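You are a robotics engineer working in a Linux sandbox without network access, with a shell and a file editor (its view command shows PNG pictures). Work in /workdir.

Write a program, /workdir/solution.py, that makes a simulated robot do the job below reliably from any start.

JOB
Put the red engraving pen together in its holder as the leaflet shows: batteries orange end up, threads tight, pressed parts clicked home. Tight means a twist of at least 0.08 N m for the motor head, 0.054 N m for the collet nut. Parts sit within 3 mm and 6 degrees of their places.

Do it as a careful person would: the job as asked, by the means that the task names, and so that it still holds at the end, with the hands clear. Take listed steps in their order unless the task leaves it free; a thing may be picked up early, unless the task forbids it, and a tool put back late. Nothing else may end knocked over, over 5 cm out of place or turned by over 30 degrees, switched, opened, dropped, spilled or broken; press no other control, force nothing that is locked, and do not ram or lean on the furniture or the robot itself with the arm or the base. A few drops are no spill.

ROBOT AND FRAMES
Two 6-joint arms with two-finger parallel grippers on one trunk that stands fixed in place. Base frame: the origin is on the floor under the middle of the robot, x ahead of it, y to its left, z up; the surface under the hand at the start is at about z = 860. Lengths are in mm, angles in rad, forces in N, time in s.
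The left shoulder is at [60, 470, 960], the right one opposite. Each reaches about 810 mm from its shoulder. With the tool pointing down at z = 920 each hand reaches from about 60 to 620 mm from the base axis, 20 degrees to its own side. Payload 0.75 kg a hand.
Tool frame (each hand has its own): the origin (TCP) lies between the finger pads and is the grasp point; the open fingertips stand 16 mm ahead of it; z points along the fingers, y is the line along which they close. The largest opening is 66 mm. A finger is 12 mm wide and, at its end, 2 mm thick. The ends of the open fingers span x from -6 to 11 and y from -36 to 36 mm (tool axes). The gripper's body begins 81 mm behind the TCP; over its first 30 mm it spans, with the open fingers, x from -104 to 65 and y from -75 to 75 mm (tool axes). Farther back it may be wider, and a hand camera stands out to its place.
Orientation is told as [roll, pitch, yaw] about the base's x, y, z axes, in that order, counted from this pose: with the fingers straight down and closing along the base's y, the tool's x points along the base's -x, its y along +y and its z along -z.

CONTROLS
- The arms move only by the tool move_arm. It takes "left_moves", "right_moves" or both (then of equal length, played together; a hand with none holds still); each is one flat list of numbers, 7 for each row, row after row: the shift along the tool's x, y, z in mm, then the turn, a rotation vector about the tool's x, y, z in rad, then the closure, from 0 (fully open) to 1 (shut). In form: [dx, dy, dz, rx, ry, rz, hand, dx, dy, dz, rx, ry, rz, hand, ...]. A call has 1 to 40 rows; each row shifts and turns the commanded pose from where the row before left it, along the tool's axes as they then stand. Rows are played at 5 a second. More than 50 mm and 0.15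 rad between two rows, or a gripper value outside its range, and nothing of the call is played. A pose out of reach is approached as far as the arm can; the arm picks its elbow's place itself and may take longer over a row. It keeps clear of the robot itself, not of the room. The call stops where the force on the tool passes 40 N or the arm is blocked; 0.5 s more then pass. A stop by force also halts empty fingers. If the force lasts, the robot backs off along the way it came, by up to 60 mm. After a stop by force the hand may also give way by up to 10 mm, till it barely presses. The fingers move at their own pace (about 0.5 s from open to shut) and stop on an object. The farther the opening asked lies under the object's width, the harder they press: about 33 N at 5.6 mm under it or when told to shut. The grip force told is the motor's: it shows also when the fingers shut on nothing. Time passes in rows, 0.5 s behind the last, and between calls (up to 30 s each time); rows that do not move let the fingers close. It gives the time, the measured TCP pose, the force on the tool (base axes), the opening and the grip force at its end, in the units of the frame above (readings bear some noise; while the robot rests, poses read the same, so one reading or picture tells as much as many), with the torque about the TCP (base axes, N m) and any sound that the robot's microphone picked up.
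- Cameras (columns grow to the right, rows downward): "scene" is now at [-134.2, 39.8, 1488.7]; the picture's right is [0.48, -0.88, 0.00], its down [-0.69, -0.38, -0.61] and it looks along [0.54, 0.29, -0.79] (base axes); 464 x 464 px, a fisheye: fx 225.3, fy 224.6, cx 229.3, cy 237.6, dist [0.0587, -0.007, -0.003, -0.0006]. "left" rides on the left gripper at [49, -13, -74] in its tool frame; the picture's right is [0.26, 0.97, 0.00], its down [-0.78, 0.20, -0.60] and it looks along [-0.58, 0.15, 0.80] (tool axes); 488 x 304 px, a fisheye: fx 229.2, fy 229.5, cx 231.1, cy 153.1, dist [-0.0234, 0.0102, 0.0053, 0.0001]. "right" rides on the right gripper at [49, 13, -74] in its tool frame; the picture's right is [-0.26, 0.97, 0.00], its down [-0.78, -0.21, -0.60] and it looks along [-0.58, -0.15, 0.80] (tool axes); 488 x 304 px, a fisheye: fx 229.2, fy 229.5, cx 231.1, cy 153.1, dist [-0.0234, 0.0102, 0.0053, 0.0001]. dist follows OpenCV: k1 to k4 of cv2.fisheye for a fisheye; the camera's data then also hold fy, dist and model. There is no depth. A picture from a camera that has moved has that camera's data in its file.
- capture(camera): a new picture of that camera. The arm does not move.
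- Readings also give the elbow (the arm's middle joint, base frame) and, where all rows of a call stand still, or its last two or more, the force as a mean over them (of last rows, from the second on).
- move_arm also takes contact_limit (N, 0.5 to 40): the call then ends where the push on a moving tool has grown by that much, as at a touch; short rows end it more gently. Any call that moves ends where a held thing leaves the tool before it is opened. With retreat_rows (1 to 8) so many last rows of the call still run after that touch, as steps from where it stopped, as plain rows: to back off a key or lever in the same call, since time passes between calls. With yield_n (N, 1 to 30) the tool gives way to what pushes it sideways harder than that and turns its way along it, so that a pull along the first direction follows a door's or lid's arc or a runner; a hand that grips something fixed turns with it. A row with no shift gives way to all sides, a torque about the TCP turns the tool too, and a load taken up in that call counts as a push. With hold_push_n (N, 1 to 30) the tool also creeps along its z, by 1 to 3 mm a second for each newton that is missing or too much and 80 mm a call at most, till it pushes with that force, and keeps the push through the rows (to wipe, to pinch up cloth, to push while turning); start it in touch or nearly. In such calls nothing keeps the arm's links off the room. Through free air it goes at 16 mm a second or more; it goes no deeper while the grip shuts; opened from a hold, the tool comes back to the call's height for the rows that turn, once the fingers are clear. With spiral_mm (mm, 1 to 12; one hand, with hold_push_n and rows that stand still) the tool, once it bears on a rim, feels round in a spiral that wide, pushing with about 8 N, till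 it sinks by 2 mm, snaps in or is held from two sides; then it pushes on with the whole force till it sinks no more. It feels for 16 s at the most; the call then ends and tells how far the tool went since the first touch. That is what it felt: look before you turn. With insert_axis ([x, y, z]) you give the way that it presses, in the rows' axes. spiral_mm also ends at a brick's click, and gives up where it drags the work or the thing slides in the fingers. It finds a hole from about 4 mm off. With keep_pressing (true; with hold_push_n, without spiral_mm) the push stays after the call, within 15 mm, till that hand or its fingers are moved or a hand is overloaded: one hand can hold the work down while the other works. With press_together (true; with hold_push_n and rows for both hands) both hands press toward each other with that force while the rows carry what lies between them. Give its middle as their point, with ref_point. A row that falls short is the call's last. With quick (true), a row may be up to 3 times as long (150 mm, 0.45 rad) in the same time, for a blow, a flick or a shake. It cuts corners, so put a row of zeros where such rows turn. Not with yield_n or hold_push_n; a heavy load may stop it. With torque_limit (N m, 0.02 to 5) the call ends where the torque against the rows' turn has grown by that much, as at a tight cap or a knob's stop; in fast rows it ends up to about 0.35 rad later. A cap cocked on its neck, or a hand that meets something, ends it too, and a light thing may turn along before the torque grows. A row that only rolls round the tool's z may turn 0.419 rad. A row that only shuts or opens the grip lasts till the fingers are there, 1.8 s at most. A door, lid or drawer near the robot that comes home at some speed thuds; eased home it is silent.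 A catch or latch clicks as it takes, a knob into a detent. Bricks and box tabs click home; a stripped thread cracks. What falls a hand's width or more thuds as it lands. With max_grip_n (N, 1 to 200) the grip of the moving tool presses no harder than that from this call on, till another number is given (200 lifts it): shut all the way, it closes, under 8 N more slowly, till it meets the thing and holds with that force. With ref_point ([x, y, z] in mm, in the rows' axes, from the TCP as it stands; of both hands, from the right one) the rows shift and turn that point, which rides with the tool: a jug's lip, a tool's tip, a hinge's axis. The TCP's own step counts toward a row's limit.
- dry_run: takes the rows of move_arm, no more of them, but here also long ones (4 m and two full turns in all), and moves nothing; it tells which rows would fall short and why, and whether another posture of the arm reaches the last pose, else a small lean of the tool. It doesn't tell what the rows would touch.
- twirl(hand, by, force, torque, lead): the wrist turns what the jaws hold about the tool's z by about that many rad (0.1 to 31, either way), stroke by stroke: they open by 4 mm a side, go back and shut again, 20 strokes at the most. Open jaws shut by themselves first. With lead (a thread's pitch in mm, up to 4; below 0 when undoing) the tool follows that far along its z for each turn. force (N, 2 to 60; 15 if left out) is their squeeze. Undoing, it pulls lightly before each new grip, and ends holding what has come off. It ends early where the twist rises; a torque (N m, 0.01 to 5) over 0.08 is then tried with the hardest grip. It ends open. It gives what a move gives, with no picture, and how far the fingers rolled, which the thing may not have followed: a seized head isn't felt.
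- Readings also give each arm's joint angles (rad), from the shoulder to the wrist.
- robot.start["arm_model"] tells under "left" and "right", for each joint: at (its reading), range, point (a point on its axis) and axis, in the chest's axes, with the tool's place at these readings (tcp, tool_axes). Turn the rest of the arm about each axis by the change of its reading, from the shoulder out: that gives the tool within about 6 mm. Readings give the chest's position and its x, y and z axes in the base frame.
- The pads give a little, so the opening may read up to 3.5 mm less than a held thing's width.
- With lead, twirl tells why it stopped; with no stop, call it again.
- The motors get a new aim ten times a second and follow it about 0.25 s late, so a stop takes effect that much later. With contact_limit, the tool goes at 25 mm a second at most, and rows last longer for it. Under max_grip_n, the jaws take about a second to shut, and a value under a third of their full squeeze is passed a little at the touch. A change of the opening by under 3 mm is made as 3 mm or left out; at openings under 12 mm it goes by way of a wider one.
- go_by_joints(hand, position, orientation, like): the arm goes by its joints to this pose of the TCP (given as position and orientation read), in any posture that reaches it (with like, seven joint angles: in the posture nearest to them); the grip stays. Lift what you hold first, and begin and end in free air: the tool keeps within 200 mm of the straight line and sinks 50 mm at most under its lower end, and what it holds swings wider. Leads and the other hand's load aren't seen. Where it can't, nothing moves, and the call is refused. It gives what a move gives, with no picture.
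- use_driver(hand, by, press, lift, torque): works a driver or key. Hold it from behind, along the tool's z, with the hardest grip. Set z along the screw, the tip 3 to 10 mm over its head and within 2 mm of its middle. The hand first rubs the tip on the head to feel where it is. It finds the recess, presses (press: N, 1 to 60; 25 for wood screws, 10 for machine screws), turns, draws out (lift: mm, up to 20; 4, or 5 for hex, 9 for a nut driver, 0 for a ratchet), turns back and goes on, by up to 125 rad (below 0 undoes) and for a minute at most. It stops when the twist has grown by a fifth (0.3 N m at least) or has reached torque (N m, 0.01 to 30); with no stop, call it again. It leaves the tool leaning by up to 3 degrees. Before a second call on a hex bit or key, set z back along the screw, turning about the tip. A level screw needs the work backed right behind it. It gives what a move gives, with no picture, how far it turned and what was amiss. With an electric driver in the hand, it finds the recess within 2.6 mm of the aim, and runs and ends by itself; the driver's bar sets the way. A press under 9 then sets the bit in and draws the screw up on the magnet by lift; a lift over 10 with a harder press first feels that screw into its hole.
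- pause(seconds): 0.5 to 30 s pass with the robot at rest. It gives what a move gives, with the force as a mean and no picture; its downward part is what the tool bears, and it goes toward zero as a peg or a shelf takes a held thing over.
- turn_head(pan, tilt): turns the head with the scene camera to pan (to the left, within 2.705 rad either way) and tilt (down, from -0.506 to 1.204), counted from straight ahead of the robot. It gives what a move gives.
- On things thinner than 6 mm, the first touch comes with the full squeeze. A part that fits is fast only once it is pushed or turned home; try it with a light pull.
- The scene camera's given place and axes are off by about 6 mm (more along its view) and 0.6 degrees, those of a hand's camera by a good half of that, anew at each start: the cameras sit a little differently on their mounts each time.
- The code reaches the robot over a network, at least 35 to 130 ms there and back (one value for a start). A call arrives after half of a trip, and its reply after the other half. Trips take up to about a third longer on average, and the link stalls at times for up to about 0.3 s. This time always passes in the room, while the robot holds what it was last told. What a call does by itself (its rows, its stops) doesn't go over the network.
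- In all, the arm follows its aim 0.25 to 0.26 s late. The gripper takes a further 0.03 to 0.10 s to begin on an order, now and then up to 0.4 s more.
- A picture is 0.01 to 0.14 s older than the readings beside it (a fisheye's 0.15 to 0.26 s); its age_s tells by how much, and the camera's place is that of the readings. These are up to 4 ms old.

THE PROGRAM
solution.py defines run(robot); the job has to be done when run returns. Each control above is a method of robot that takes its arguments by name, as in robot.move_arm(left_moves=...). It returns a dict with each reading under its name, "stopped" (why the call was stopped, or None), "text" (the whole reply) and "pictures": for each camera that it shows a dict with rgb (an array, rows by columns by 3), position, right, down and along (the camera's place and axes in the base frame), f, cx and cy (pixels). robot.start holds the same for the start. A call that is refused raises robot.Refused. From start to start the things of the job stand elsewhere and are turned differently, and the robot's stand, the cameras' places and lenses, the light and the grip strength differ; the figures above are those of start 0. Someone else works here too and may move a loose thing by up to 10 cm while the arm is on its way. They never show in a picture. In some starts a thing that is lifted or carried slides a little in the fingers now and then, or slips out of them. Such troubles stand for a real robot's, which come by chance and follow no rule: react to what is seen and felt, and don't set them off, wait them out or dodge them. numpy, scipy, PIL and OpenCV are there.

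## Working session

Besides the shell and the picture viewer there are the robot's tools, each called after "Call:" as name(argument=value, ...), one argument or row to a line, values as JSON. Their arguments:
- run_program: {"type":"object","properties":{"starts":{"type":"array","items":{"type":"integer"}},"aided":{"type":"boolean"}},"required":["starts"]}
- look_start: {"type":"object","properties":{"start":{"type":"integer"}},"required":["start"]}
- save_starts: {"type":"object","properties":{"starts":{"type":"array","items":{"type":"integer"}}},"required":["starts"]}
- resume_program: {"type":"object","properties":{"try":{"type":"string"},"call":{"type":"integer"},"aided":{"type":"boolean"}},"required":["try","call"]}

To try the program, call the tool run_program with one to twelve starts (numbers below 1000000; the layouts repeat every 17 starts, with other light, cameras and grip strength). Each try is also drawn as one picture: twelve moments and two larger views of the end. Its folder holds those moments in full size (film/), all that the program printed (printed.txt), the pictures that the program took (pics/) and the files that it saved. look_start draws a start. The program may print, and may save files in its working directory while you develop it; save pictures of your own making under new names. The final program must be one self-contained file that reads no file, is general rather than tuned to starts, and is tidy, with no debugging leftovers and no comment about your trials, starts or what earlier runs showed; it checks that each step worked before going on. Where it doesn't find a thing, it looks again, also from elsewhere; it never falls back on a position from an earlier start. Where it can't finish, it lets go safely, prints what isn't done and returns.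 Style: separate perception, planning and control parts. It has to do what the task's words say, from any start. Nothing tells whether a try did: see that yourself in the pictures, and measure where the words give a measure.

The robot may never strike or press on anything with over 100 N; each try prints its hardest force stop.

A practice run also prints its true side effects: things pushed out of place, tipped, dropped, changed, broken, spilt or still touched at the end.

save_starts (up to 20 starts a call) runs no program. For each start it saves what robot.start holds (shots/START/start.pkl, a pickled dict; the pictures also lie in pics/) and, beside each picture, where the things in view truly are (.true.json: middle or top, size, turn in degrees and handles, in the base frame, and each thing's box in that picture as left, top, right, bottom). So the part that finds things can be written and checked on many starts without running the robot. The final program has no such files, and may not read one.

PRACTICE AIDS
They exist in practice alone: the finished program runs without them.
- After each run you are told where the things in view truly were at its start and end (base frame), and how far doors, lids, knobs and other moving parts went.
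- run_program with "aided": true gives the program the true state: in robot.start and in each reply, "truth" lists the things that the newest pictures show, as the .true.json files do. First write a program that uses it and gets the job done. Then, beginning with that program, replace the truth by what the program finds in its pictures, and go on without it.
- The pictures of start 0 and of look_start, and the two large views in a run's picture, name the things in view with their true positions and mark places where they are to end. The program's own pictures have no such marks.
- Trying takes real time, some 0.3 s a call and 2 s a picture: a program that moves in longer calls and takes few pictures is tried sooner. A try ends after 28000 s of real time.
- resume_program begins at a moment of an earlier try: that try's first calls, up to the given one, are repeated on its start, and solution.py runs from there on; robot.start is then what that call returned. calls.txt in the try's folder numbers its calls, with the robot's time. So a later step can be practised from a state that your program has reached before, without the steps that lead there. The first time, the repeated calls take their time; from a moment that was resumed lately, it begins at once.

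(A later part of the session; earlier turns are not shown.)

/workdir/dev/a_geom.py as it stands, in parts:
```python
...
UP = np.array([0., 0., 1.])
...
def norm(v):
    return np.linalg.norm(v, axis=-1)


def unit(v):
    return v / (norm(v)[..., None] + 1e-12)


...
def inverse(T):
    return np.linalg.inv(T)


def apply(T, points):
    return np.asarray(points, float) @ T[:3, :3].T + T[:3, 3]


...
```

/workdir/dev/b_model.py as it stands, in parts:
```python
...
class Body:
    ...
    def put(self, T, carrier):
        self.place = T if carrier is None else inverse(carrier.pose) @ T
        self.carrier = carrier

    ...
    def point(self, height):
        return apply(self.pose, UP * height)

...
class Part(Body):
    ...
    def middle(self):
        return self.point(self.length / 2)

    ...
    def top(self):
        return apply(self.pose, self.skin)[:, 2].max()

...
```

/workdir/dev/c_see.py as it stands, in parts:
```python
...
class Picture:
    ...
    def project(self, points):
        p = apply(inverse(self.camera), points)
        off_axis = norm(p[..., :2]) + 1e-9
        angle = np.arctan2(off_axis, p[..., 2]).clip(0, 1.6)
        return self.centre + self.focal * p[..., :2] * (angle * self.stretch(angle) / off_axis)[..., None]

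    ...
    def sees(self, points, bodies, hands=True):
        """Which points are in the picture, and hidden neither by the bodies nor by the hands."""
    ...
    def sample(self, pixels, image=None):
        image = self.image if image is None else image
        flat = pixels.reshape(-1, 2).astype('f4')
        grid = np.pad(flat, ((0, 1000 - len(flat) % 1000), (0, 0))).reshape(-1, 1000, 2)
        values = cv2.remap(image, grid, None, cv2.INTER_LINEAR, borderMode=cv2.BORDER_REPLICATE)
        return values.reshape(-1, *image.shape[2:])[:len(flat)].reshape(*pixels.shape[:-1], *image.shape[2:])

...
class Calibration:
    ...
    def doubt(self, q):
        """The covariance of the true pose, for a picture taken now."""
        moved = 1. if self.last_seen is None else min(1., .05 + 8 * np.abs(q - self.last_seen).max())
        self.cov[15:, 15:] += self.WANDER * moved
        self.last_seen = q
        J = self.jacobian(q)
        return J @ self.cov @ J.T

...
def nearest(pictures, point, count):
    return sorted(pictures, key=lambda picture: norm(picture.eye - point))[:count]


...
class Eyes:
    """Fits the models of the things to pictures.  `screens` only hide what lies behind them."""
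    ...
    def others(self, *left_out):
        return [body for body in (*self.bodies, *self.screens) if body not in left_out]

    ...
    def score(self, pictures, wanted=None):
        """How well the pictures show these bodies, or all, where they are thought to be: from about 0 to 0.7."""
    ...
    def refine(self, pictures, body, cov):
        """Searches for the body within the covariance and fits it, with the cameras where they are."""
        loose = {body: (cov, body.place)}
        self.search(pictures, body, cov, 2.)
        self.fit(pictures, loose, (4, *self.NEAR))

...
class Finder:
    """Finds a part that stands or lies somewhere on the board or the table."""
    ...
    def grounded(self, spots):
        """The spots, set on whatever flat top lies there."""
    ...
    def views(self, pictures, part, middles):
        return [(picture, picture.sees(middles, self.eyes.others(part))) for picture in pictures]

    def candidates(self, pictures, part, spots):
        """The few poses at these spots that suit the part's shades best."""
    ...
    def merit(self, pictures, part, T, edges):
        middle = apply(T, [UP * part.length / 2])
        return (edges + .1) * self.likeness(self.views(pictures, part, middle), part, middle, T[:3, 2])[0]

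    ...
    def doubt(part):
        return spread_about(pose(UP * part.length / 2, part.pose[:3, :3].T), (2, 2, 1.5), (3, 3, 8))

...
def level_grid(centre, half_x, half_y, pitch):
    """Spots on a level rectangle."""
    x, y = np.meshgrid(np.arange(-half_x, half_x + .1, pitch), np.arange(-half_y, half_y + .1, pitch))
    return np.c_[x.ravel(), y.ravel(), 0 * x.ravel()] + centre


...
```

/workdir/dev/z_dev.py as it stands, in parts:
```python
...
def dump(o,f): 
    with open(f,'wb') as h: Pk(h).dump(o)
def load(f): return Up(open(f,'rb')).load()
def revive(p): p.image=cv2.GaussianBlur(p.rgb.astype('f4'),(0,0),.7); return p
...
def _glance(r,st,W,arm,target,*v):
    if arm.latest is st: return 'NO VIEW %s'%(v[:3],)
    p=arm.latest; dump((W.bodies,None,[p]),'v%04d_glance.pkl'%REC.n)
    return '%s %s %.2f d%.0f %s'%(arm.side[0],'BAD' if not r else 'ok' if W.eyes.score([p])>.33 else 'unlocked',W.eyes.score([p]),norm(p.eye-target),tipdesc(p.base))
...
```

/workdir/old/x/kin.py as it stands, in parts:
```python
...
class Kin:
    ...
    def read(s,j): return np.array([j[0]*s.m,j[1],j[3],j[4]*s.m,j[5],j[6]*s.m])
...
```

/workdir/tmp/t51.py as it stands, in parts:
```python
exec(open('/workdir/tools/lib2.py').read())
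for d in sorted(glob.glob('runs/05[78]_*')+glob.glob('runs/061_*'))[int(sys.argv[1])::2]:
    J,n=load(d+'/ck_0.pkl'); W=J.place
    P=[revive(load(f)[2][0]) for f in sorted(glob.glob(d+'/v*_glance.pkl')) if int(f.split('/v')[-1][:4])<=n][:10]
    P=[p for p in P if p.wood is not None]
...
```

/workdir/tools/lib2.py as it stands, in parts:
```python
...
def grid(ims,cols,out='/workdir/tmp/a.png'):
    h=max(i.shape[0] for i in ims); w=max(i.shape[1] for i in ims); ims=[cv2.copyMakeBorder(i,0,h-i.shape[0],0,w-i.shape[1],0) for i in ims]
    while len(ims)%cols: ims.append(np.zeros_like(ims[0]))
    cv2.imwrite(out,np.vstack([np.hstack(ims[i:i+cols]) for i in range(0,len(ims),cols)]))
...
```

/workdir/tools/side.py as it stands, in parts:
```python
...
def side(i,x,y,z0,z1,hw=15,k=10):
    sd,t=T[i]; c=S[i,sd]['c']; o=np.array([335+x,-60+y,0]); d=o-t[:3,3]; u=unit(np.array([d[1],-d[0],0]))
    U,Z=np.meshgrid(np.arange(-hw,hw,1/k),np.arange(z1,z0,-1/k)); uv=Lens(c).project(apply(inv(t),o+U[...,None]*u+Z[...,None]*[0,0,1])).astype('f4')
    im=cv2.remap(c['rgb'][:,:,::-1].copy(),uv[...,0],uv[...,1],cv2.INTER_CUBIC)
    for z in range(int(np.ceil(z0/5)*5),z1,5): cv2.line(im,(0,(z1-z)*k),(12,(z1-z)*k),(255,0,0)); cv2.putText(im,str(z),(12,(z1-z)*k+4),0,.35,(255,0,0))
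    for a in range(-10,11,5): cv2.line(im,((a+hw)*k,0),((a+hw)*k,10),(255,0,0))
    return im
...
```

View /workdir/tmp/a.png

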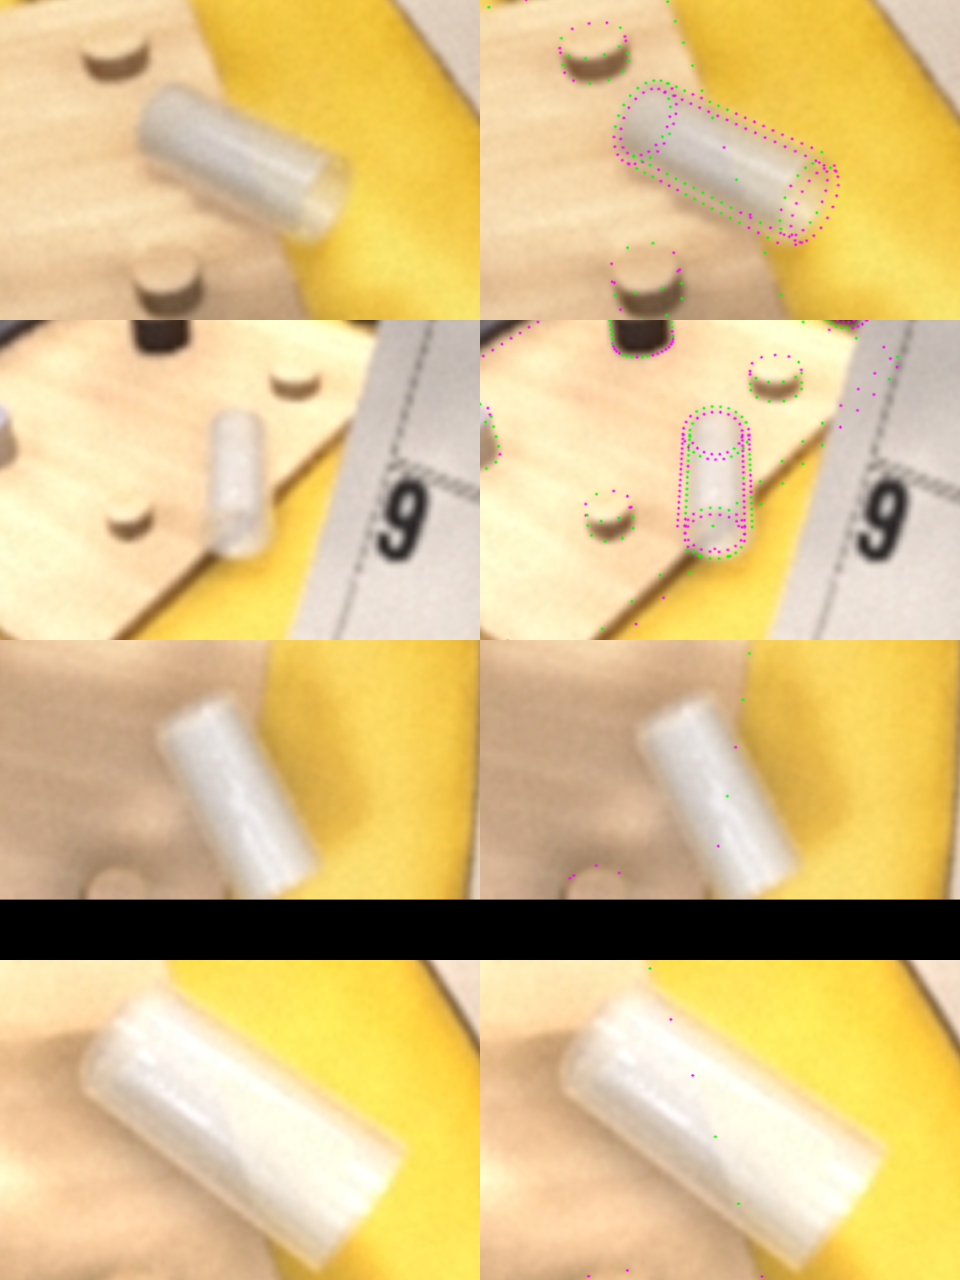

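```bash
cd /workdir && cat > tmp/c1.py <<'E'
exec(open('/workdir/tools/lib2.py').read())
out=[]
for d in sorted(glob.glob('runs/05[5678]_*')+glob.glob('runs/06[1-4]_*')):
    try:
        J,n=load(d+'/ck_0.pkl'); W=J.place
        files=[f for f in sorted(glob.glob(d+'/v*_glance.pkl')) if int(f.split('/v')[-1][:4])<=n]
        P=[load(f)[2][0] for f in files]; calls=[int(f.split('/v')[-1][:4]) for f in files]
        keep=[i for i,p in enumerate(P) if getattr(p,'wood',None) is not None]
        P=[P[i] for i in keep]; calls=[calls[i] for i in keep]
    except Exception as e: print(d,'skip',repr(e)[:50]); continue
    caps=sorted(glob.glob(d+'/v*_cap.pkl')); T0=W.things['cap'].pose if W.things['cap'] in W.bodies else None
    T1=[b for b in load(caps[0])[0] if b.name=='cap'][0].pose if caps else None
    if d.endswith('064_start132'): T0=T1=[b for b in load(d+'/v0112_glance.pkl')[0] if b.name=='cap'][0].pose
    if T0 is None: print(d,'no cap'); continue
    mid=lambda T:apply(T,UP*23.15)
    moved=T1 is not None and norm(mid(T0)-mid(T1))>6
    T=T1 if T1 is not None and not moved else T0
    print(d[5:],len(P),apply(inverse(W.board.pose),mid(T)),'moved' if moved else '' if T1 is not None else 'unverified',end=' | ')
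    out.append((d[5:],W.bodies,W.board,W.leaflet,P,calls,T,moved or T1 is None))
dump(out,'tmp/cap.pkl')
E
OMP_NUM_THREADS=1 python tmp/c1.py; ls -la tmp/cap.pkl
```

```text
055_start83 16 [-121.7 -165.9    9.5]  | 055_start84 16 [ -84.5 -130.8   17.9] unverified | 055_start85 16 [ -87.1 -136.4   19. ]  | runs/055_start88 skip FileNotFoundError(2, 'No such file or directory')
055_start89 16 [-129.6 -175.1   10.3]  | 055_start91 16 [-112.6 -156.4   10.4]  | 055_start92 16 [-116.9 -170.4    9.1]  | 055_start97 16 [ -79.2 -171.2   18.5]  | 055_start98 16 [ -14.7 -173.4   17.4]  | 055_start99 16 [ -85.7 -171.3   18.3]  | 056_start60 16 [ -78.4 -147.6   18.4] unverified | 056_start73 16 [ -62.5 -133.5   18.1] unverified | 056_start83 16 [-121.6 -166.1    9.6] unverified | 056_start84 16 [ -84.1 -132.6   17.9] unverified | 056_start88 16 [   8.  -136.9   18.6] unverified | 056_start89 16 [-129.9 -176.2   10. ] unverified | 056_start92 16 [-116.1 -169.5    9.4] unverified | 056_start97 16 [ -79.1 -170.9   18.3] unverified | 057_start60 16 [ -77.8 -147.4   18.5]  | 057_start73 16 [ -63.4 -134.7   19.3]  | 057_start83 16 [-121.6 -166.     9.6]  | 057_start84 16 [ -85.2 -130.8   17.8]  | 057_start88 16 [   4.7 -138.4   18. ]  | 057_start89 16 [-129.8 -175.1   11.9]  | 057_start92 16 [-116.  -170.3    9.3]  | 057_start97 16 [ -78.9 -171.4   18.5]  | 058_start100 16 [-121.8 -167.5    9.1]  | 058_start101 35 [ 155.1 -288.6   10.2] unverified | 058_start102 16 [ -88.6 -137.2   18.6]  | 058_start103 16 [-113.3 -215.3    8.6]  | 058_start104 16 [-120.8 -144.7    9.5]  | 058_start105 16 [   4.4 -137.7   18.2]  | 058_start106 16 [-129.5 -175.3   10.4]  | 058_start107 16 [ -63.6 -132.6   19. ]  | 058_start108 16 [-112.7 -156.1    9.4]  | 058_start109 16 [-117.5 -170.5    9.5]  | 058_start110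 16 [-110.3 -132.3   12.7]  | 058_start111 16 [ -77.8 -147.2   18.4]  | 061_start112 16 [   8.7 -164.3   19.3]  | 061_start113 15 [ 120.1 -156.7    9.5]  | 061_start114 16 [ -78.9 -170.7   18.4]  | 061_start115 46 [ -14.9 -172.9   18.3]  | 061_start116 16 [ -85.9 -171.1   18.1]  | 061_start117 16 [-121.7 -165.8    9.5]  | 061_start118 16 [ -85.6 -131.1   18.2]  | 061_start119 16 [ -87.2 -132.9   18.5]  | 061_start120 16 [-111.8 -215.4    8.9]  | 061_start121 16 [-121.1 -144.3    9.1]  | 061_start122 16 [   4.6 -138.2   18.3]  | 061_start123 16 [-130.2 -175.1    9.9]  | runs/062_start123 skip FileNotFoundError(2, 'No such file or directory')
063_start124 22 [ -23.5 -123.3   17.9]  | 063_start125 16 [-112.8 -156.6    9.9]  | 063_start126 16 [-115.5 -169.3    9. ] unverified | 063_start127 16 [-111.3 -132.1   13.7]  | 063_start128 16 [ -77.7 -147.4   18.2]  | 063_start129 16 [  12.3 -160.1   18.1]  | 064_start130 37 [ 120.  -157.3    9.3]  | 064_start131 26 [ -79.2 -171.2   18.7]  | 064_start132 59 [ -17.3 -174.1   19.4]  | 064_start133 20 [ -85.6 -170.9   19.4]  | 064_start134 20 [-123.6 -168.7   10.1]  | 064_start135 20 [ -85.7 -130.8   18. ]  | 064_start136 20 [ -86.5 -136.4   18.4]  | 064_start137 20 [-112.7 -215.7    9.9]  | 064_start138 20 [-121.3 -144.4   10. ]  | 064_start139 20 [   5.6 -137.6   18.6]  | 064_start140 20 [-130.1 -175.9   10. ]  | 064_start141 20 [ -63.2 -131.1   18.3]  | -rw-r--r-- 1 agent agent 1027428537 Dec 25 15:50 tmp/cap.pkl
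```

```bash
cd /workdir && df -h . | tail -1; free -g | head -2; for s in 130 131; do ./pr 64_$s 130 | grep -E "find (cap|sleeve|nose|coll)|orient" | head -20; done; cat > tmp/c2.py <<'E'
exec(open('/workdir/tools/lib2.py').read())
D=load('tmp/cap.pkl'); os.makedirs('tmp/cap',exist_ok=True)
for name,bodies,board,leaflet,P,calls,T,unv in D:
    if name in('058_start101',) or name[:3] in('055','056') and int(name[9:]) not in (85,91,98,99): continue
    for p in P:
        p.arm.latest=None; p.arm.partner.latest=None
    dump((bodies,board,leaflet,P,calls,T),'tmp/cap/%s.pkl'%name)
E
OMP_NUM_THREADS=1 python tmp/c2.py; rm tmp/cap.pkl; du -sh tmp/cap; ls tmp/cap | wc -l
```

```text
/dev/vda        252G   15G   67G  18% /
               total        used        free      shared  buff/cache   available
Mem:               3           0           2           0           1           3
44-44 find sleeve 0.26 edge 0.38 rel[-0.2 -130.9 22.9] t0 h-14 cpu9
56-56 find sleeve 0.11 edge 0.13 rel[16.5 -126.4 25.4] t2 h-11
71-71 find sleeve 0.53 edge 0.58 rel[30.3 -126.8 23. ] t3 h10 cpu4
82-82 find sleeve 0.46 edge 0.67 rel[30.1 -126.9 23. ] t0 h116
82-82 find nose ring 0.67 edge 0.67 rel[-59.7 54.8 13.7] t1 h1
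89-89 find nose ring 0.55 edge 0.65 rel[-59.8 54.8 13.8] t0 h17
89-89 find collet nut 0.61 edge 0.65 rel[-63.4 111.9 16.9] t1 h-143 cpu5
102-102 find collet nut 0.52 edge 0.61 rel[-63.4 111.8 16.8] t1 h-172
102-102 find cap 0.15 edge 0.19 rel[154.1 -14.4 8.7] t89 h-92 cpu14
114-114 find cap 0.08 edge 0.13 rel[152.1 -12.7 9.7] t90 h91
137-137 find cap 0.18 edge 0.27 rel[-139.1 -146.4 10.5] t88 h86 cpu6
147-147 find cap 0.00 edge 0.01 rel[-139.1 -146.4 10.5] t88 h86
165-165 find cap 0.18 edge 0.29 rel[118.6 -156.8 9.7] t91 h149 cpu6
178-178 find cap 0.19 edge 0.26 rel[121.7 -158.8 9.7] t90 h-31
185-185 orient 0.19 0.86 -0.23 h149 t91
63-63 find sleeve 0.61 edge 0.66 rel[73.7 -166.2 23.2] t0 h99 cpu7
80-80 find sleeve 0.56 edge 0.66 rel[73.8 -166.2 23.2] t1 h147
80-80 find nose ring 0.64 edge 0.70 rel[-59.6 54.8 13.7] t0 h62
87-87 find nose ring 0.00 edge 0.04 rel[-59.6 54.8 13.7] t0 h62
102-102 find nose ring 0.63 edge 0.71 rel[-68.6 26.1 13.8] t1 h17
110-110 find nose ring 0.59 edge 0.70 rel[-68.5 26.1 13.8] t0 h40
110-110 find collet nut 0.66 edge 0.67 rel[-63.5 111.8 16.8] t0 h-106 cpu5
120-120 find collet nut 0.52 edge 0.60 rel[-63.6 111.8 16.8] t0 h-97
120-120 find cap 0.22 edge 0.25 rel[-79.7 -171.2 19.1] t89 h135 cpu11
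131-131 find cap 0.27 edge 0.27 rel[-79.5 -171.2 18.9] t89 h135
143-143 orient 0.61 -0.00 0.90 0.00 h135 t90
479M	tmp/cap
53
```

```bash
cd /workdir && cat > tmp/c3.py <<'E'
exec(open('/workdir/tools/lib2.py').read())
# true and false candidates of the cap for picture sets
for f in sorted(glob.glob('tmp/cap/*t*.pkl'))[int(sys.argv[1])::2]:
    bodies,board,leaflet,P,calls,T=load(f); [revive(p) for p in P]
    cap=[b for b in bodies if b.name=='cap'][0]; cap.put(T,None); true=cap.middle
    E=Eyes(bodies,[leaflet]); F=Finder(E,board); spots=level_grid(board.point(0),180,280,2.5); spots=spots[norm((spots-true)[:,:2])>45]
    n=len(P); sets=[list(range(10))]+[list(range(k,k+4)) for k in range(10,n-3,4)][:6]; out=[]
    for s in sets:
        pics=[P[i] for i in s]
        for start in F.candidates(pics,cap,F.grounded(spots)):
            cap.put(start,None); views=F.views(pics,cap,cap.middle[None])
            useful=nearest([p for p,seen in views if seen[0]],start[:3,3],4); E.refine(useful,cap,F.doubt(cap)); e=E.score(useful,[cap])
            if norm((cap.middle-true)[:2])>30: out.append((s,cap.pose,e,F.merit(pics,cap,cap.pose,e),False))
        cap.put(T,None); views=F.views(pics,cap,cap.middle[None]); useful=nearest([p for p,seen in views if seen[0]],true,4)
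        if useful:
            E.refine(useful,cap,F.doubt(cap)); e=E.score(useful,[cap]); out.append((s,cap.pose,e,F.merit(pics,cap,cap.pose,e),True))
    pickle.dump(out,open(f[:-4]+'.c','wb'))
E
export OMP_NUM_THREADS=1; time (python tmp/c3.py 0 > tmp/o0 2>&1 & python tmp/c3.py 1 > tmp/o1 2>&1; wait); cat tmp/o0 tmp/o1 | tail -5; ls tmp/cap/*.c | wc -l
```

```text
Still running in the background as job /tmp/bash_jobs.1000/046c33f57501 (pid 15828).
```

```bash
cd /workdir && cat /tmp/bash_jobs.1000/046c33f57501/stdout | tail; cat > tmp/c4.py <<'E'
exec(open('/workdir/tools/lib2.py').read())
# colour samples about each candidate in each picture that sees it
rows=[]
for f in sorted(glob.glob('tmp/cap/*.c')):
    bodies,board,leaflet,P,calls,T=load(f[:-2]+'.pkl'); [revive(p) for p in P]
    cap=[b for b in bodies if b.name=='cap'][0]; E=Eyes(bodies,[leaflet]); F=Finder(E,board)
    for s,pose_,e,m,true in pickle.load(open(f,'rb')):
        cap.put(pose_,None); pics=[P[i] for i in s]; axis=pose_[:3,2]; mid=cap.middle; V=[]
        for p,seen in F.views(pics,cap,mid[None]):
            if not seen[0]: continue
            sight=unit(mid-p.eye); aside=unit(np.cross(axis,sight)); cs=mid+axis*np.array([[0],[-13],[13]])
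            on=cs[:,None]+aside*np.array([[-5],[0],[5]]); side=cs[:,None]+aside*np.array([[-15],[15]])
            reach=cap.length/2*norm(np.cross(axis,sight))+10*abs(sight@axis)+6
            ends=mid+np.cross(sight,aside)*reach*np.array([[-1],[1]]); ar=np.vstack([side.reshape(-1,3),ends])
            c=lambda x:p.sample(p.project(x.reshape(-1,3)))
            V.append(dict(on=c(on),ar=c(ar),wood=p.wood,d=norm(mid-p.eye),vis=p.sees(ar,E.others(cap)),onvis=p.sees(on.reshape(-1,3),E.others(cap)),e=E.score([p],[cap]),white=np.quantile(p.image,.9)))
        rows.append(dict(run=f[8:-2],s=s,e=e,m=m,true=true,rel=apply(inverse(board.pose),mid),V=V))
pickle.dump(rows,open('tmp/caprows.pkl','wb')); print(len(rows),sum(r['true'] for r in rows))
E
OMP_NUM_THREADS=1 python tmp/c4.py; cat > tmp/c5.py <<'E'
import pickle,numpy as np,collections
np.set_printoptions(precision=2,suppress=True,linewidth=200)
R=pickle.load(open('tmp/caprows.pkl','rb'))
Tr=[r for r in R if r['true']]; Fa=[r for r in R if not r['true']]
q=lambda x:np.quantile(x,[0,.02,.1,.5,.9,.98,1])
print('merit true',q([r['m'] for r in Tr]),'false',q([r['m'] for r in Fa]))
print('edge true',q([r['e'] for r in Tr]),'false',q([r['e'] for r in Fa]))
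L=lambda c:np.log(c+10)
for nm,S in (('true',Tr),('false',[r for r in Fa if r['m']>.1])):
    V=[v for r in S for v in r['V']]; print(nm,len(S),len(V))
    on=np.array([np.median(L(v['on'])-L(v['wood']),0) for v in V])
    print(' green',q(on[:,1]),'\n red',q(on[:,0]-on[:,1]),'\n blue',q(on[:,2]-on[:,1]))
    b=lambda c:L(c)[...,2]-L(c)[...,0]
    d=np.array([np.sort(np.median(b(v['on']))-b(v['ar'])) for v in V])
    for k in (0,1,2,4): print(' contrast rank',k,q(d[:,k]))
    print(' on spread blue',q([b(v['on']).std() for v in V]),'green',q([L(v['on'])[:,1].std() for v in V]))
print(collections.Counter(tuple((r['rel'][:2]/20).round().astype(int)*20) for r in Fa if r['m']>.12).most_common(14))
E
python tmp/c5.py | sed 's/np.int64//g'
```

```text
53
809 134
merit true [-0.    0.09  0.15  0.25  0.32  0.36  0.4 ] false [0.   0.   0.06 0.12 0.2  0.24 0.27]
edge true [0.07 0.17 0.19 0.25 0.32 0.36 0.39] false [0.05 0.1  0.15 0.2  0.29 0.38 0.51]
true 134 539
 green [-0.29 -0.16 -0.08  0.06  0.18  0.26  0.34] 
 red [-0.18 -0.16 -0.15 -0.13 -0.06 -0.    0.05] 
 blue [-0.05 -0.    0.08  0.18  0.24  0.25  0.27]
 contrast rank 0 [-0.46 -0.28 -0.05  0.25  0.62  0.89  0.97]
 contrast rank 1 [-0.31 -0.13  0.09  0.31  0.79  0.97  1.1 ]
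 contrast rank 2 [-0.29 -0.02  0.18  0.33  0.89  1.06  1.17]
 contrast rank 4 [-0.02  0.09  0.25  0.51  1.01  1.13  1.2 ]
 on spread blue [0.   0.01 0.02 0.04 0.09 0.14 0.23] green [0.   0.02 0.03 0.07 0.13 0.49 0.74]
false 464 1309
 green [-0.71 -0.53 -0.32 -0.18  0.12  0.26  0.5 ] 
 red [-0.41 -0.37 -0.35 -0.25 -0.12 -0.08  0.05] 
 blue [-0.4   0.07  0.17  0.29  0.37  0.39  0.45]
 contrast rank 0 [-0.45 -0.23 -0.11  0.01  0.37  0.58  0.92]
 contrast rank 1 [-0.42 -0.1  -0.01  0.21  0.58  0.82  1.26]
 contrast rank 2 [-0.15 -0.04  0.07  0.44  0.91  1.2   1.35]
 contrast rank 4 [-0.03  0.06  0.33  0.79  1.28  1.45  1.67]
 on spread blue [0.   0.01 0.03 0.17 0.37 0.48 0.62] green [0.   0.01 0.01 0.08 0.21 0.52 0.99]
[(((60), (260)), 40), (((20), (160)), 35), (((60), (240)), 34), (((160), (-20)), 33), (((160), (-60)), 33), (((160), (-80)), 20), (((180), (-80)), 19), (((80), (260)), 13), (((160), (-260)), 12), (((180), (-260)), 12), (((80), (240)), 6), (((-160), (280)), 6), (((20), (180)), 4), (((140), (-20)), 4)]
```

```bash
cd /workdir && cat > tmp/c6.py <<'E'
import pickle,numpy as np,collections
np.set_printoptions(precision=2,suppress=True,linewidth=200)
R=pickle.load(open('tmp/caprows.pkl','rb'))
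WOOD,YELLOW,GLASS=(0,0,0),(.13,.02,-.67),(.1,-.14,.2)
L=lambda c:np.log(c+10)
def dist(c,wood,shade,sc=(.1,.25,.15)):
    g,r,b=shade; off=L(c)-(L(wood)+g+np.array((r,0,b))).clip(None,np.log(265))
    return np.linalg.norm((off-off[...,1:2]*(1,0,1))/sc,axis=-1)
def has(c,wood,lim=3,shade=GLASS): return dist(c,wood,shade)<np.minimum(np.minimum(dist(c,wood,WOOD),dist(c,wood,YELLOW)),lim)
blue=lambda c:L(c)[...,2]-L(c)[...,0]
def report(name,f,k=.1,pw=1):
    M=np.array([(r['e']+k)*sum(f(v) for v in r['V'])/(len(r['V'])+.7) for r in R]); t=np.array([r['true'] for r in R])
    best=collections.defaultdict(float)
    for r,m in zip(R,M):
        if not r['true']: best[r['run'],r['s'][0]]=max(best[r['run'],r['s'][0]],m)
    lost=[(r['run'][1:].replace('_start','_'),r['s'][0]) for r,m in zip(R,M) if r['true'] and m<=best[r['run'],r['s'][0]]]
    med=np.median(M[t])
    print('%-22s true'%name,np.quantile(M[t],[.02,.05,.1,.25,.5]),'false',np.quantile(list(best.values()),[.5,.75,.9,.98,1]),'lost',len(lost),lost if len(lost)<7 else '')
    return M
if __name__=='__main__':
    report('now',lambda v:has(v['on'],v['wood']).mean()-1.5*has(v['ar'],v['wood']).mean())
    for lim in (2,1.6,1.3):
        for w in (1.5,2.5): report('lim%.1f w%.1f'%(lim,w),lambda v:has(v['on'],v['wood'],lim).mean()-w*has(v['ar'],v['wood']).mean())
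    for lim in (2,1.6,1.3):
        report('lim%.1f both'%lim,lambda v:has(v['on'],v['wood'],lim).mean()-1.5*has(v['ar'],v['wood'],lim).mean())
    def contrast(v,lim,w,t):
        b=blue(v['on']); m=np.median(b)
        return ((dist(v['on'],v['wood'],GLASS)<lim)&(abs(b-m)<t)).mean()-w*(blue(v['ar'])>m-.08).mean()
    for lim in (2,1.6):
        for t in (.1,.15,9):
            for w in (1,1.5): report('con %.1f t%.2f w%.1f'%(lim,t,w),lambda v:contrast(v,lim,w,t))
E
python tmp/c6.py
```

```text
now                    true [0.08 0.12 0.16 0.21 0.25] false [0.15 0.19 0.23 0.25 0.27] lost 17 
lim2.0 w1.5            true [0.08 0.12 0.16 0.21 0.25] false [0.13 0.18 0.23 0.25 0.27] lost 12 
lim2.0 w2.5            true [0.08 0.11 0.15 0.2  0.24] false [0.1  0.16 0.22 0.25 0.27] lost 12 
lim1.6 w1.5            true [0.08 0.12 0.16 0.21 0.25] false [0.11 0.18 0.23 0.25 0.27] lost 12 
lim1.6 w2.5            true [0.08 0.11 0.15 0.2  0.24] false [0.08 0.16 0.22 0.25 0.27] lost 10 
lim1.3 w1.5            true [0.08 0.12 0.16 0.2  0.25] false [0.1  0.18 0.23 0.25 0.27] lost 12 
lim1.3 w2.5            true [0.08 0.11 0.15 0.2  0.24] false [0.07 0.16 0.22 0.25 0.27] lost 12 
lim2.0 both            true [0.08 0.12 0.16 0.21 0.25] false [0.13 0.18 0.23 0.25 0.27] lost 12 
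lim1.6 both            true [0.08 0.12 0.16 0.21 0.25] false [0.12 0.18 0.23 0.25 0.27] lost 12 
lim1.3 both            true [0.08 0.12 0.16 0.21 0.25] false [0.12 0.18 0.23 0.25 0.27] lost 12 
con 2.0 t0.10 w1.0     true [0.12 0.16 0.18 0.22 0.25] false [0.13 0.19 0.21 0.24 0.26] lost 13 
con 2.0 t0.10 w1.5     true [0.1  0.13 0.16 0.2  0.25] false [0.11 0.18 0.2  0.24 0.26] lost 12 
con 2.0 t0.15 w1.0     true [0.15 0.19 0.21 0.23 0.27] false [0.14 0.2  0.22 0.26 0.29] lost 10 
con 2.0 t0.15 w1.5     true [0.13 0.15 0.19 0.23 0.26] false [0.12 0.19 0.22 0.26 0.29] lost 13 
con 2.0 t9.00 w1.0     true [0.15 0.2  0.22 0.24 0.27] false [0.15 0.21 0.25 0.28 0.31] lost 11 
con 2.0 t9.00 w1.5     true [0.13 0.18 0.21 0.23 0.27] false [0.13 0.21 0.25 0.27 0.31] lost 13 
con 1.6 t0.10 w1.0     true [0.1  0.13 0.16 0.21 0.25] false [0.1  0.18 0.21 0.24 0.26] lost 13 
con 1.6 t0.10 w1.5     true [0.09 0.11 0.14 0.2  0.24] false [0.09 0.18 0.2  0.23 0.26] lost 13 
con 1.6 t0.15 w1.0     true [0.12 0.15 0.18 0.22 0.26] false [0.11 0.2  0.22 0.26 0.29] lost 13 
con 1.6 t0.15 w1.5     true [0.1  0.13 0.16 0.21 0.26] false [0.1  0.19 0.22 0.25 0.29] lost 14 
con 1.6 t9.00 w1.0     true [0.12 0.16 0.19 0.23 0.27] false [0.11 0.2  0.24 0.28 0.31] lost 11 
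con 1.6 t9.00 w1.5     true [0.11 0.14 0.17 0.22 0.26] false [0.1  0.2  0.24 0.27 0.31] lost 15 
```

```bash
cd /workdir && cat > tmp/c7.py <<'E'
exec(open('/workdir/tools/lib2.py').read())
def crops(items,cols=8,size=120):
    ims=[]; cache={}
    for r,label in items:
        if r['run'] not in cache: cache={r['run']:load('tmp/cap/%s.pkl'%r['run'])}
        bodies,board,leaflet,P,calls,T=cache[r['run']]; cap=[b for b in bodies if b.name=='cap'][0]; E=Eyes(bodies,[leaflet]); F=Finder(E,board)
        mid=apply(board.pose,r['rel']); pics=[P[i] for i in r['s']]
        use=nearest([p for p in pics if p.sees(mid[None],E.others(cap))[0]],mid,2)
        for p in (use*2)[:2]:
            u=p.project(mid); k=norm(mid-p.eye)/229*size/90
            M=np.float32([[k,0,size/2-u[0]*k],[0,k,size/2-u[1]*k]]); im=np.ascontiguousarray(cv2.warpAffine(np.ascontiguousarray(p.rgb[:,:,::-1]),M,(size,size),flags=cv2.INTER_CUBIC)[::-1,::-1])
            cv2.putText(im,label if p is use[0] else '%d,%d n%d'%(*r['rel'][:2],len(r['V'])),(1,10),0,.36,(0,0,0)); ims.append(im)
    grid(ims,cols)
if __name__=='__main__':
    R=pickle.load(open('tmp/caprows.pkl','rb'))
    Fa=sorted([r for r in R if not r['true']],key=lambda r:-r['m']); seen=set(); top=[]
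    for r in Fa:
        k=(r['run'],tuple((r['rel'][:2]/25).round()))
        if k not in seen: seen.add(k); top.append(r)
    Tr=sorted([r for r in R if r['true']],key=lambda r:r['m'])
    crops([(r,'%s %.2f'%(r['run'][9:],r['m'])) for r in top[:40:2]+Tr[:12]])
E
OMP_NUM_THREADS=1 python tmp/c7.py
```

```text
(no output)
```

View /workdir/tmp/a.png

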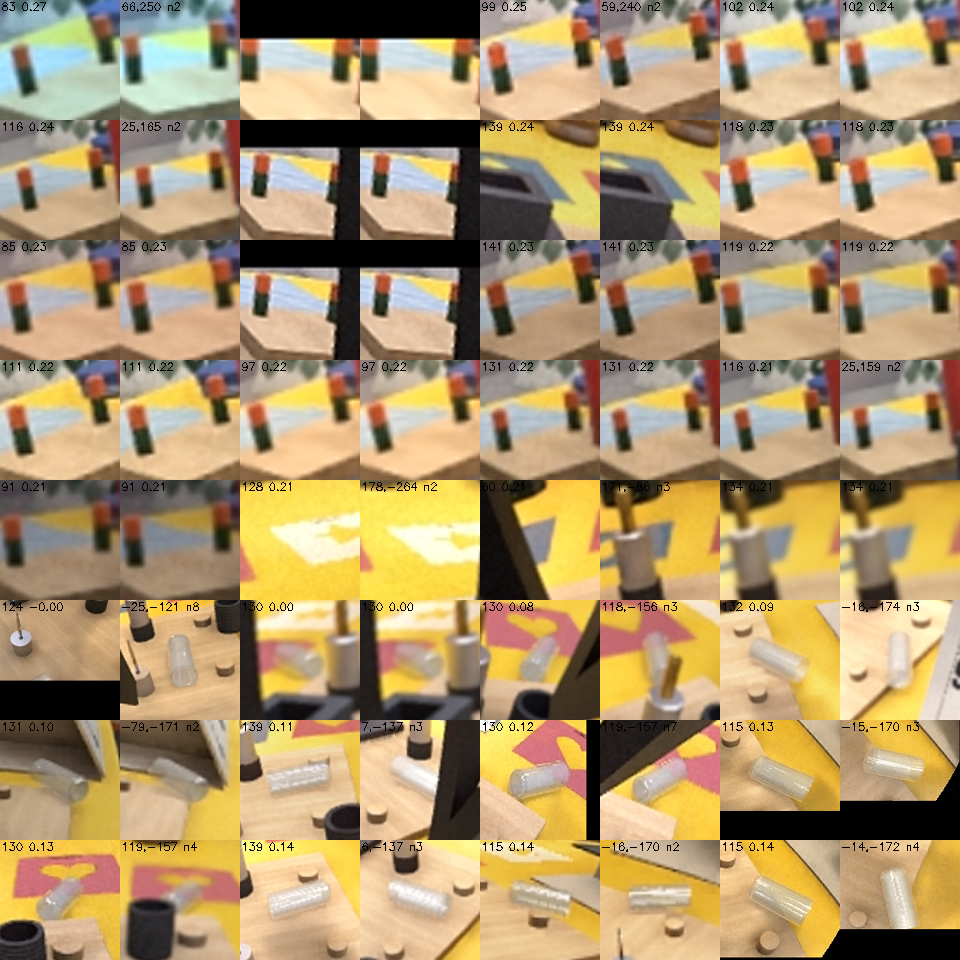

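```bash
cd /workdir && cat > tmp/c8.py <<'E'
exec(open('tmp/c6.py').read().split("if __name__")[0])
def report(name,f,wt,k=.1,show=False):
    M=np.array([(r['e']+k)*sum(f(v)*wt(v) for v in r['V'])/(sum(wt(v) for v in r['V'])+.7) for r in R]); t=np.array([r['true'] for r in R])
    best=collections.defaultdict(float)
    for r,m in zip(R,M):
        if not r['true']: best[r['run'],r['s'][0]]=max(best[r['run'],r['s'][0]],m)
    lost=[(r['run'][9:],r['s'][0]) for r,m in zip(R,M) if r['true'] and m<=best[r['run'],r['s'][0]]]
    print('%-26s true'%name,np.quantile(M[t],[.02,.05,.1,.25,.5]),'false',np.quantile(list(best.values()),[.5,.75,.9,.98,1]),'lost',len(lost),' '.join('%s/%d'%x for x in lost) if len(lost)<7 else '')
    return M
one=lambda v:1.
near=lambda v:min(1,(230/v['d'])**2)
def absolute(v,lim=3,w=1.5,h=0):
    return has(v['on'],v['wood'],lim).mean()-w*np.where(v['vis'],has(v['ar'],v['wood']),h).mean()
def contrast(v,lim=2,w=1.5,h=0,t=9,gap=.08):
    b=blue(v['on']); m=np.median(b)
    return ((dist(v['on'],v['wood'],GLASS)<lim)&(abs(b-m)<t)).mean()-w*np.where(v['vis'],blue(v['ar'])>m-gap,h).mean()
if __name__=='__main__':
  for wn,wt in (('one',one),('near',near)):
    for h in (0,.5,1):
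        report('abs %s h%.1f'%(wn,h),lambda v:absolute(v,h=h),wt)
        report('abs2 %s h%.1f'%(wn,h),lambda v:absolute(v,2,h=h),wt)
        report('con %s h%.1f'%(wn,h),lambda v:contrast(v,h=h),wt)
        report('con t %s h%.1f'%(wn,h),lambda v:contrast(v,h=h,t=.15),wt)
E
python tmp/c8.py
```

```text
abs one h0.0               true [0.08 0.12 0.17 0.21 0.25] false [0.17 0.22 0.24 0.27 0.32] lost 22 
abs2 one h0.0              true [0.08 0.12 0.17 0.21 0.25] false [0.15 0.2  0.24 0.27 0.32] lost 16 
con one h0.0               true [0.16 0.18 0.21 0.24 0.27] false [0.16 0.22 0.26 0.3  0.33] lost 14 
con t one h0.0             true [0.15 0.17 0.2  0.23 0.27] false [0.15 0.2  0.23 0.27 0.29] lost 13 
abs one h0.5               true [0.03 0.06 0.1  0.17 0.21] false [0.12 0.14 0.15 0.19 0.22] lost 19 
abs2 one h0.5              true [0.03 0.06 0.1  0.17 0.21] false [0.09 0.12 0.14 0.18 0.22] lost 12 
con one h0.5               true [0.11 0.14 0.16 0.2  0.23] false [0.09 0.13 0.16 0.2  0.27] lost 5 106/10 115/30 124/0 132/22 132/26
con t one h0.5             true [0.1  0.13 0.15 0.19 0.22] false [0.08 0.12 0.16 0.19 0.27] lost 6 106/10 115/30 124/0 132/22 132/26 139/10
abs one h1.0               true [-0.04 -0.    0.03  0.11  0.18] false [0.09 0.12 0.14 0.18 0.19] lost 29 
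abs2 one h1.0              true [-0.04 -0.    0.03  0.11  0.18] false [0.02 0.08 0.12 0.18 0.19] lost 20 
con one h1.0               true [0.05 0.06 0.09 0.14 0.19] false [0.03 0.09 0.15 0.19 0.27] lost 13 
con t one h1.0             true [0.04 0.06 0.08 0.14 0.18] false [0.01 0.08 0.13 0.19 0.27] lost 13 
abs near h0.0              true [0.08 0.11 0.16 0.22 0.26] false [0.12 0.14 0.18 0.23 0.25] lost 11 
abs2 near h0.0             true [0.08 0.11 0.16 0.22 0.26] false [0.1  0.12 0.15 0.23 0.25] lost 6 113/0 124/0 130/18 130/22 132/14 139/14
con near h0.0              true [0.12 0.17 0.21 0.24 0.27] false [0.09 0.13 0.16 0.23 0.26] lost 2 106/10 124/0
con t near h0.0            true [0.11 0.17 0.2  0.23 0.27] false [0.09 0.12 0.15 0.23 0.26] lost 3 106/10 113/0 124/0
abs near h0.5              true [0.03 0.06 0.11 0.18 0.22] false [0.09 0.11 0.12 0.17 0.21] lost 13 
abs2 near h0.5             true [0.03 0.06 0.11 0.18 0.22] false [0.05 0.08 0.11 0.15 0.18] lost 9 
con near h0.5              true [0.1  0.11 0.15 0.2  0.23] false [0.05 0.09 0.12 0.14 0.16] lost 4 115/30 124/0 132/22 132/26
con t near h0.5            true [0.08 0.11 0.15 0.19 0.22] false [0.04 0.08 0.12 0.14 0.16] lost 4 115/30 124/0 132/22 132/26
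abs near h1.0              true [-0.02  0.01  0.04  0.12  0.19] false [0.07 0.09 0.1  0.14 0.19] lost 23 
abs2 near h1.0             true [-0.02  0.01  0.04  0.12  0.19] false [0.01 0.05 0.08 0.14 0.18] lost 16 
con near h1.0              true [0.04 0.05 0.09 0.14 0.21] false [0.02 0.06 0.1  0.14 0.16] lost 10 
con t near h1.0            true [0.03 0.05 0.08 0.14 0.19] false [0.01 0.05 0.09 0.14 0.16] lost 8 
```

```bash
cd /workdir && cat > tmp/c9.py <<'E'
exec(open('tmp/c8.py').read().split("if __name__")[0])
import itertools
def pairs(name,f,wt):
    out={True:[],False:[]}
    for r in R:
        if r['run'].endswith('124') and r['s'][0]==0: continue
        V=[v for v in r['V'] if v['d']<270]; F=[(v['e'],f(v),wt(v)) for v in V]
        ms=[((a[0]+b[0])/2+.1)*(a[1]*a[2]+b[1]*b[2])/(a[2]+b[2]+.7) for a,b in itertools.combinations(F,2)]
        if ms: out[r['true']].append(np.median(ms))
    print('   pairs true',len(out[True]),np.quantile(out[True],[0,.02,.05,.1,.25,.5]),'false',len(out[False]),np.quantile(out[False],[.5,.75,.9,.98,1]))
def both_(n,f,wt): report(n,f,wt); pairs(n,f,wt)
both_('now',lambda v:has(v['on'],v['wood']).mean()-1.5*has(v['ar'],v['wood']).mean(),one)
def con(v,lim=2,w=1.5,gap=.08,hasit=False):
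    b=blue(v['on']); m=np.median(b)
    return (has(v['on'],v['wood'],lim) if hasit else dist(v['on'],v['wood'],GLASS)<lim).mean()-w*(blue(v['ar'])>m-gap).mean()
nv=lambda v:near(v)*v['vis'].mean()**2
both_('con near',con,near)
both_('con nv',con,nv)
both_('con has nv',lambda v:con(v,hasit=True),nv)
both_('con has3 nv',lambda v:con(v,3,hasit=True),nv)
both_('con 1.6 nv',lambda v:con(v,1.6),nv)
both_('con w2.5 nv',lambda v:con(v,w=2.5),nv)
both_('con gap.04 nv',lambda v:con(v,gap=.04),nv)
both_('con gap.12 nv',lambda v:con(v,gap=.12),nv)
both_('con h.25 near',lambda v:contrast(v,h=.25),near)
def unif(v,lim=2,w=1.5,gap=.08):
    b=blue(v['on']); m=np.quantile(b,.25)
    return (dist(v['on'],v['wood'],GLASS)<lim).mean()-w*(blue(v['ar'])>m-gap).mean()
both_('q25 nv',unif,nv)
both_('q25 gap.04 nv',lambda v:unif(v,gap=.04),nv)
E
python tmp/c9.py
```

```text
Traceback (most recent call last):
  File "/workdir/tmp/c9.py", line 1, in <module>
    exec(open('tmp/c8.py').read().split("if __name__")[0])
    ~~~~^^^^^^^^^^^^^^^^^^^^^^^^^^^^^^^^^^^^^^^^^^^^^^^^^^
  File "<string>", line 1
    exec(open('tmp/c6.py').read().split("
                                        ^
SyntaxError: unterminated string literal (detected at line 1)
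```

```bash
cd /workdir && sed -i '1s/.*/exec(open("tmp\/c8.py").read().rsplit("if __name__",1)[0])/' tmp/c9.py && python tmp/c9.py
```

```text
now                        true [0.08 0.12 0.16 0.21 0.25] false [0.15 0.19 0.23 0.25 0.27] lost 17 
   pairs true 115 [0.07 0.12 0.16 0.18 0.21 0.24] false 43 [0.08 0.1  0.11 0.14 0.15]
con near                   true [0.12 0.15 0.2  0.23 0.27] false [0.07 0.11 0.14 0.17 0.21] lost 2 124/0 132/26
   pairs true 115 [0.07 0.18 0.18 0.2  0.22 0.24] false 43 [-0.05 -0.02  0.05  0.1   0.11]
con nv                     true [0.08 0.1  0.17 0.22 0.25] false [0.04 0.07 0.11 0.15 0.19] lost 4 115/30 124/0 132/22 132/26
   pairs true 115 [0.11 0.12 0.14 0.16 0.19 0.22] false 43 [-0.04 -0.02  0.03  0.07  0.07]
con has nv                 true [0.04 0.07 0.12 0.19 0.24] false [0.03 0.07 0.11 0.14 0.17] lost 7 
   pairs true 115 [0.07 0.09 0.11 0.13 0.18 0.21] false 43 [-0.04 -0.02  0.03  0.07  0.07]
con has3 nv                true [0.04 0.07 0.12 0.19 0.24] false [0.1  0.14 0.15 0.16 0.18] lost 10 
   pairs true 115 [0.07 0.09 0.11 0.13 0.18 0.21] false 43 [0.06 0.09 0.11 0.12 0.13]
con 1.6 nv                 true [0.06 0.09 0.16 0.21 0.25] false [0.01 0.05 0.1  0.13 0.16] lost 3 115/30 124/0 132/26
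   pairs true 115 [0.11 0.11 0.13 0.16 0.19 0.22] false 43 [-0.05 -0.03  0.02  0.07  0.07]
con w2.5 nv                true [0.06 0.09 0.15 0.21 0.24] false [0.02 0.05 0.1  0.14 0.16] lost 4 115/30 124/0 132/22 132/26
   pairs true 115 [0.09 0.11 0.13 0.15 0.18 0.21] false 43 [-0.08 -0.05 -0.03 -0.    0.01]
con gap.04 nv              true [0.09 0.11 0.17 0.22 0.25] false [0.04 0.08 0.13 0.15 0.2 ] lost 4 115/30 124/0 132/22 132/26
   pairs true 115 [0.11 0.12 0.14 0.16 0.19 0.22] false 43 [-0.03 -0.01  0.04  0.07  0.07]
con gap.12 nv              true [0.06 0.1  0.17 0.21 0.25] false [0.03 0.07 0.11 0.14 0.19] lost 4 115/30 124/0 132/22 132/26
   pairs true 115 [0.11 0.12 0.14 0.16 0.19 0.22] false 43 [-0.05 -0.02  0.02  0.05  0.07]
con h.25 near              true [0.11 0.14 0.19 0.22 0.25] false [0.07 0.1  0.14 0.18 0.2 ] lost 3 124/0 132/22 132/26
   pairs true 115 [0.11 0.15 0.17 0.18 0.2  0.23] false 43 [-0.05 -0.02  0.05  0.19  0.2 ]
q25 nv                     true [0.06 0.1  0.16 0.21 0.25] false [0.03 0.07 0.11 0.14 0.18] lost 4 115/30 124/0 132/22 132/26
   pairs true 115 [0.11 0.12 0.14 0.16 0.19 0.22] false 43 [-0.05 -0.03  0.02  0.07  0.07]
q25 gap.04 nv              true [0.08 0.1  0.17 0.22 0.25] false [0.04 0.07 0.12 0.14 0.19] lost 4 115/30 124/0 132/22 132/26
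   pairs true 115 [0.11 0.12 0.14 0.16 0.19 0.22] false 43 [-0.04 -0.02  0.04  0.07  0.07]
```

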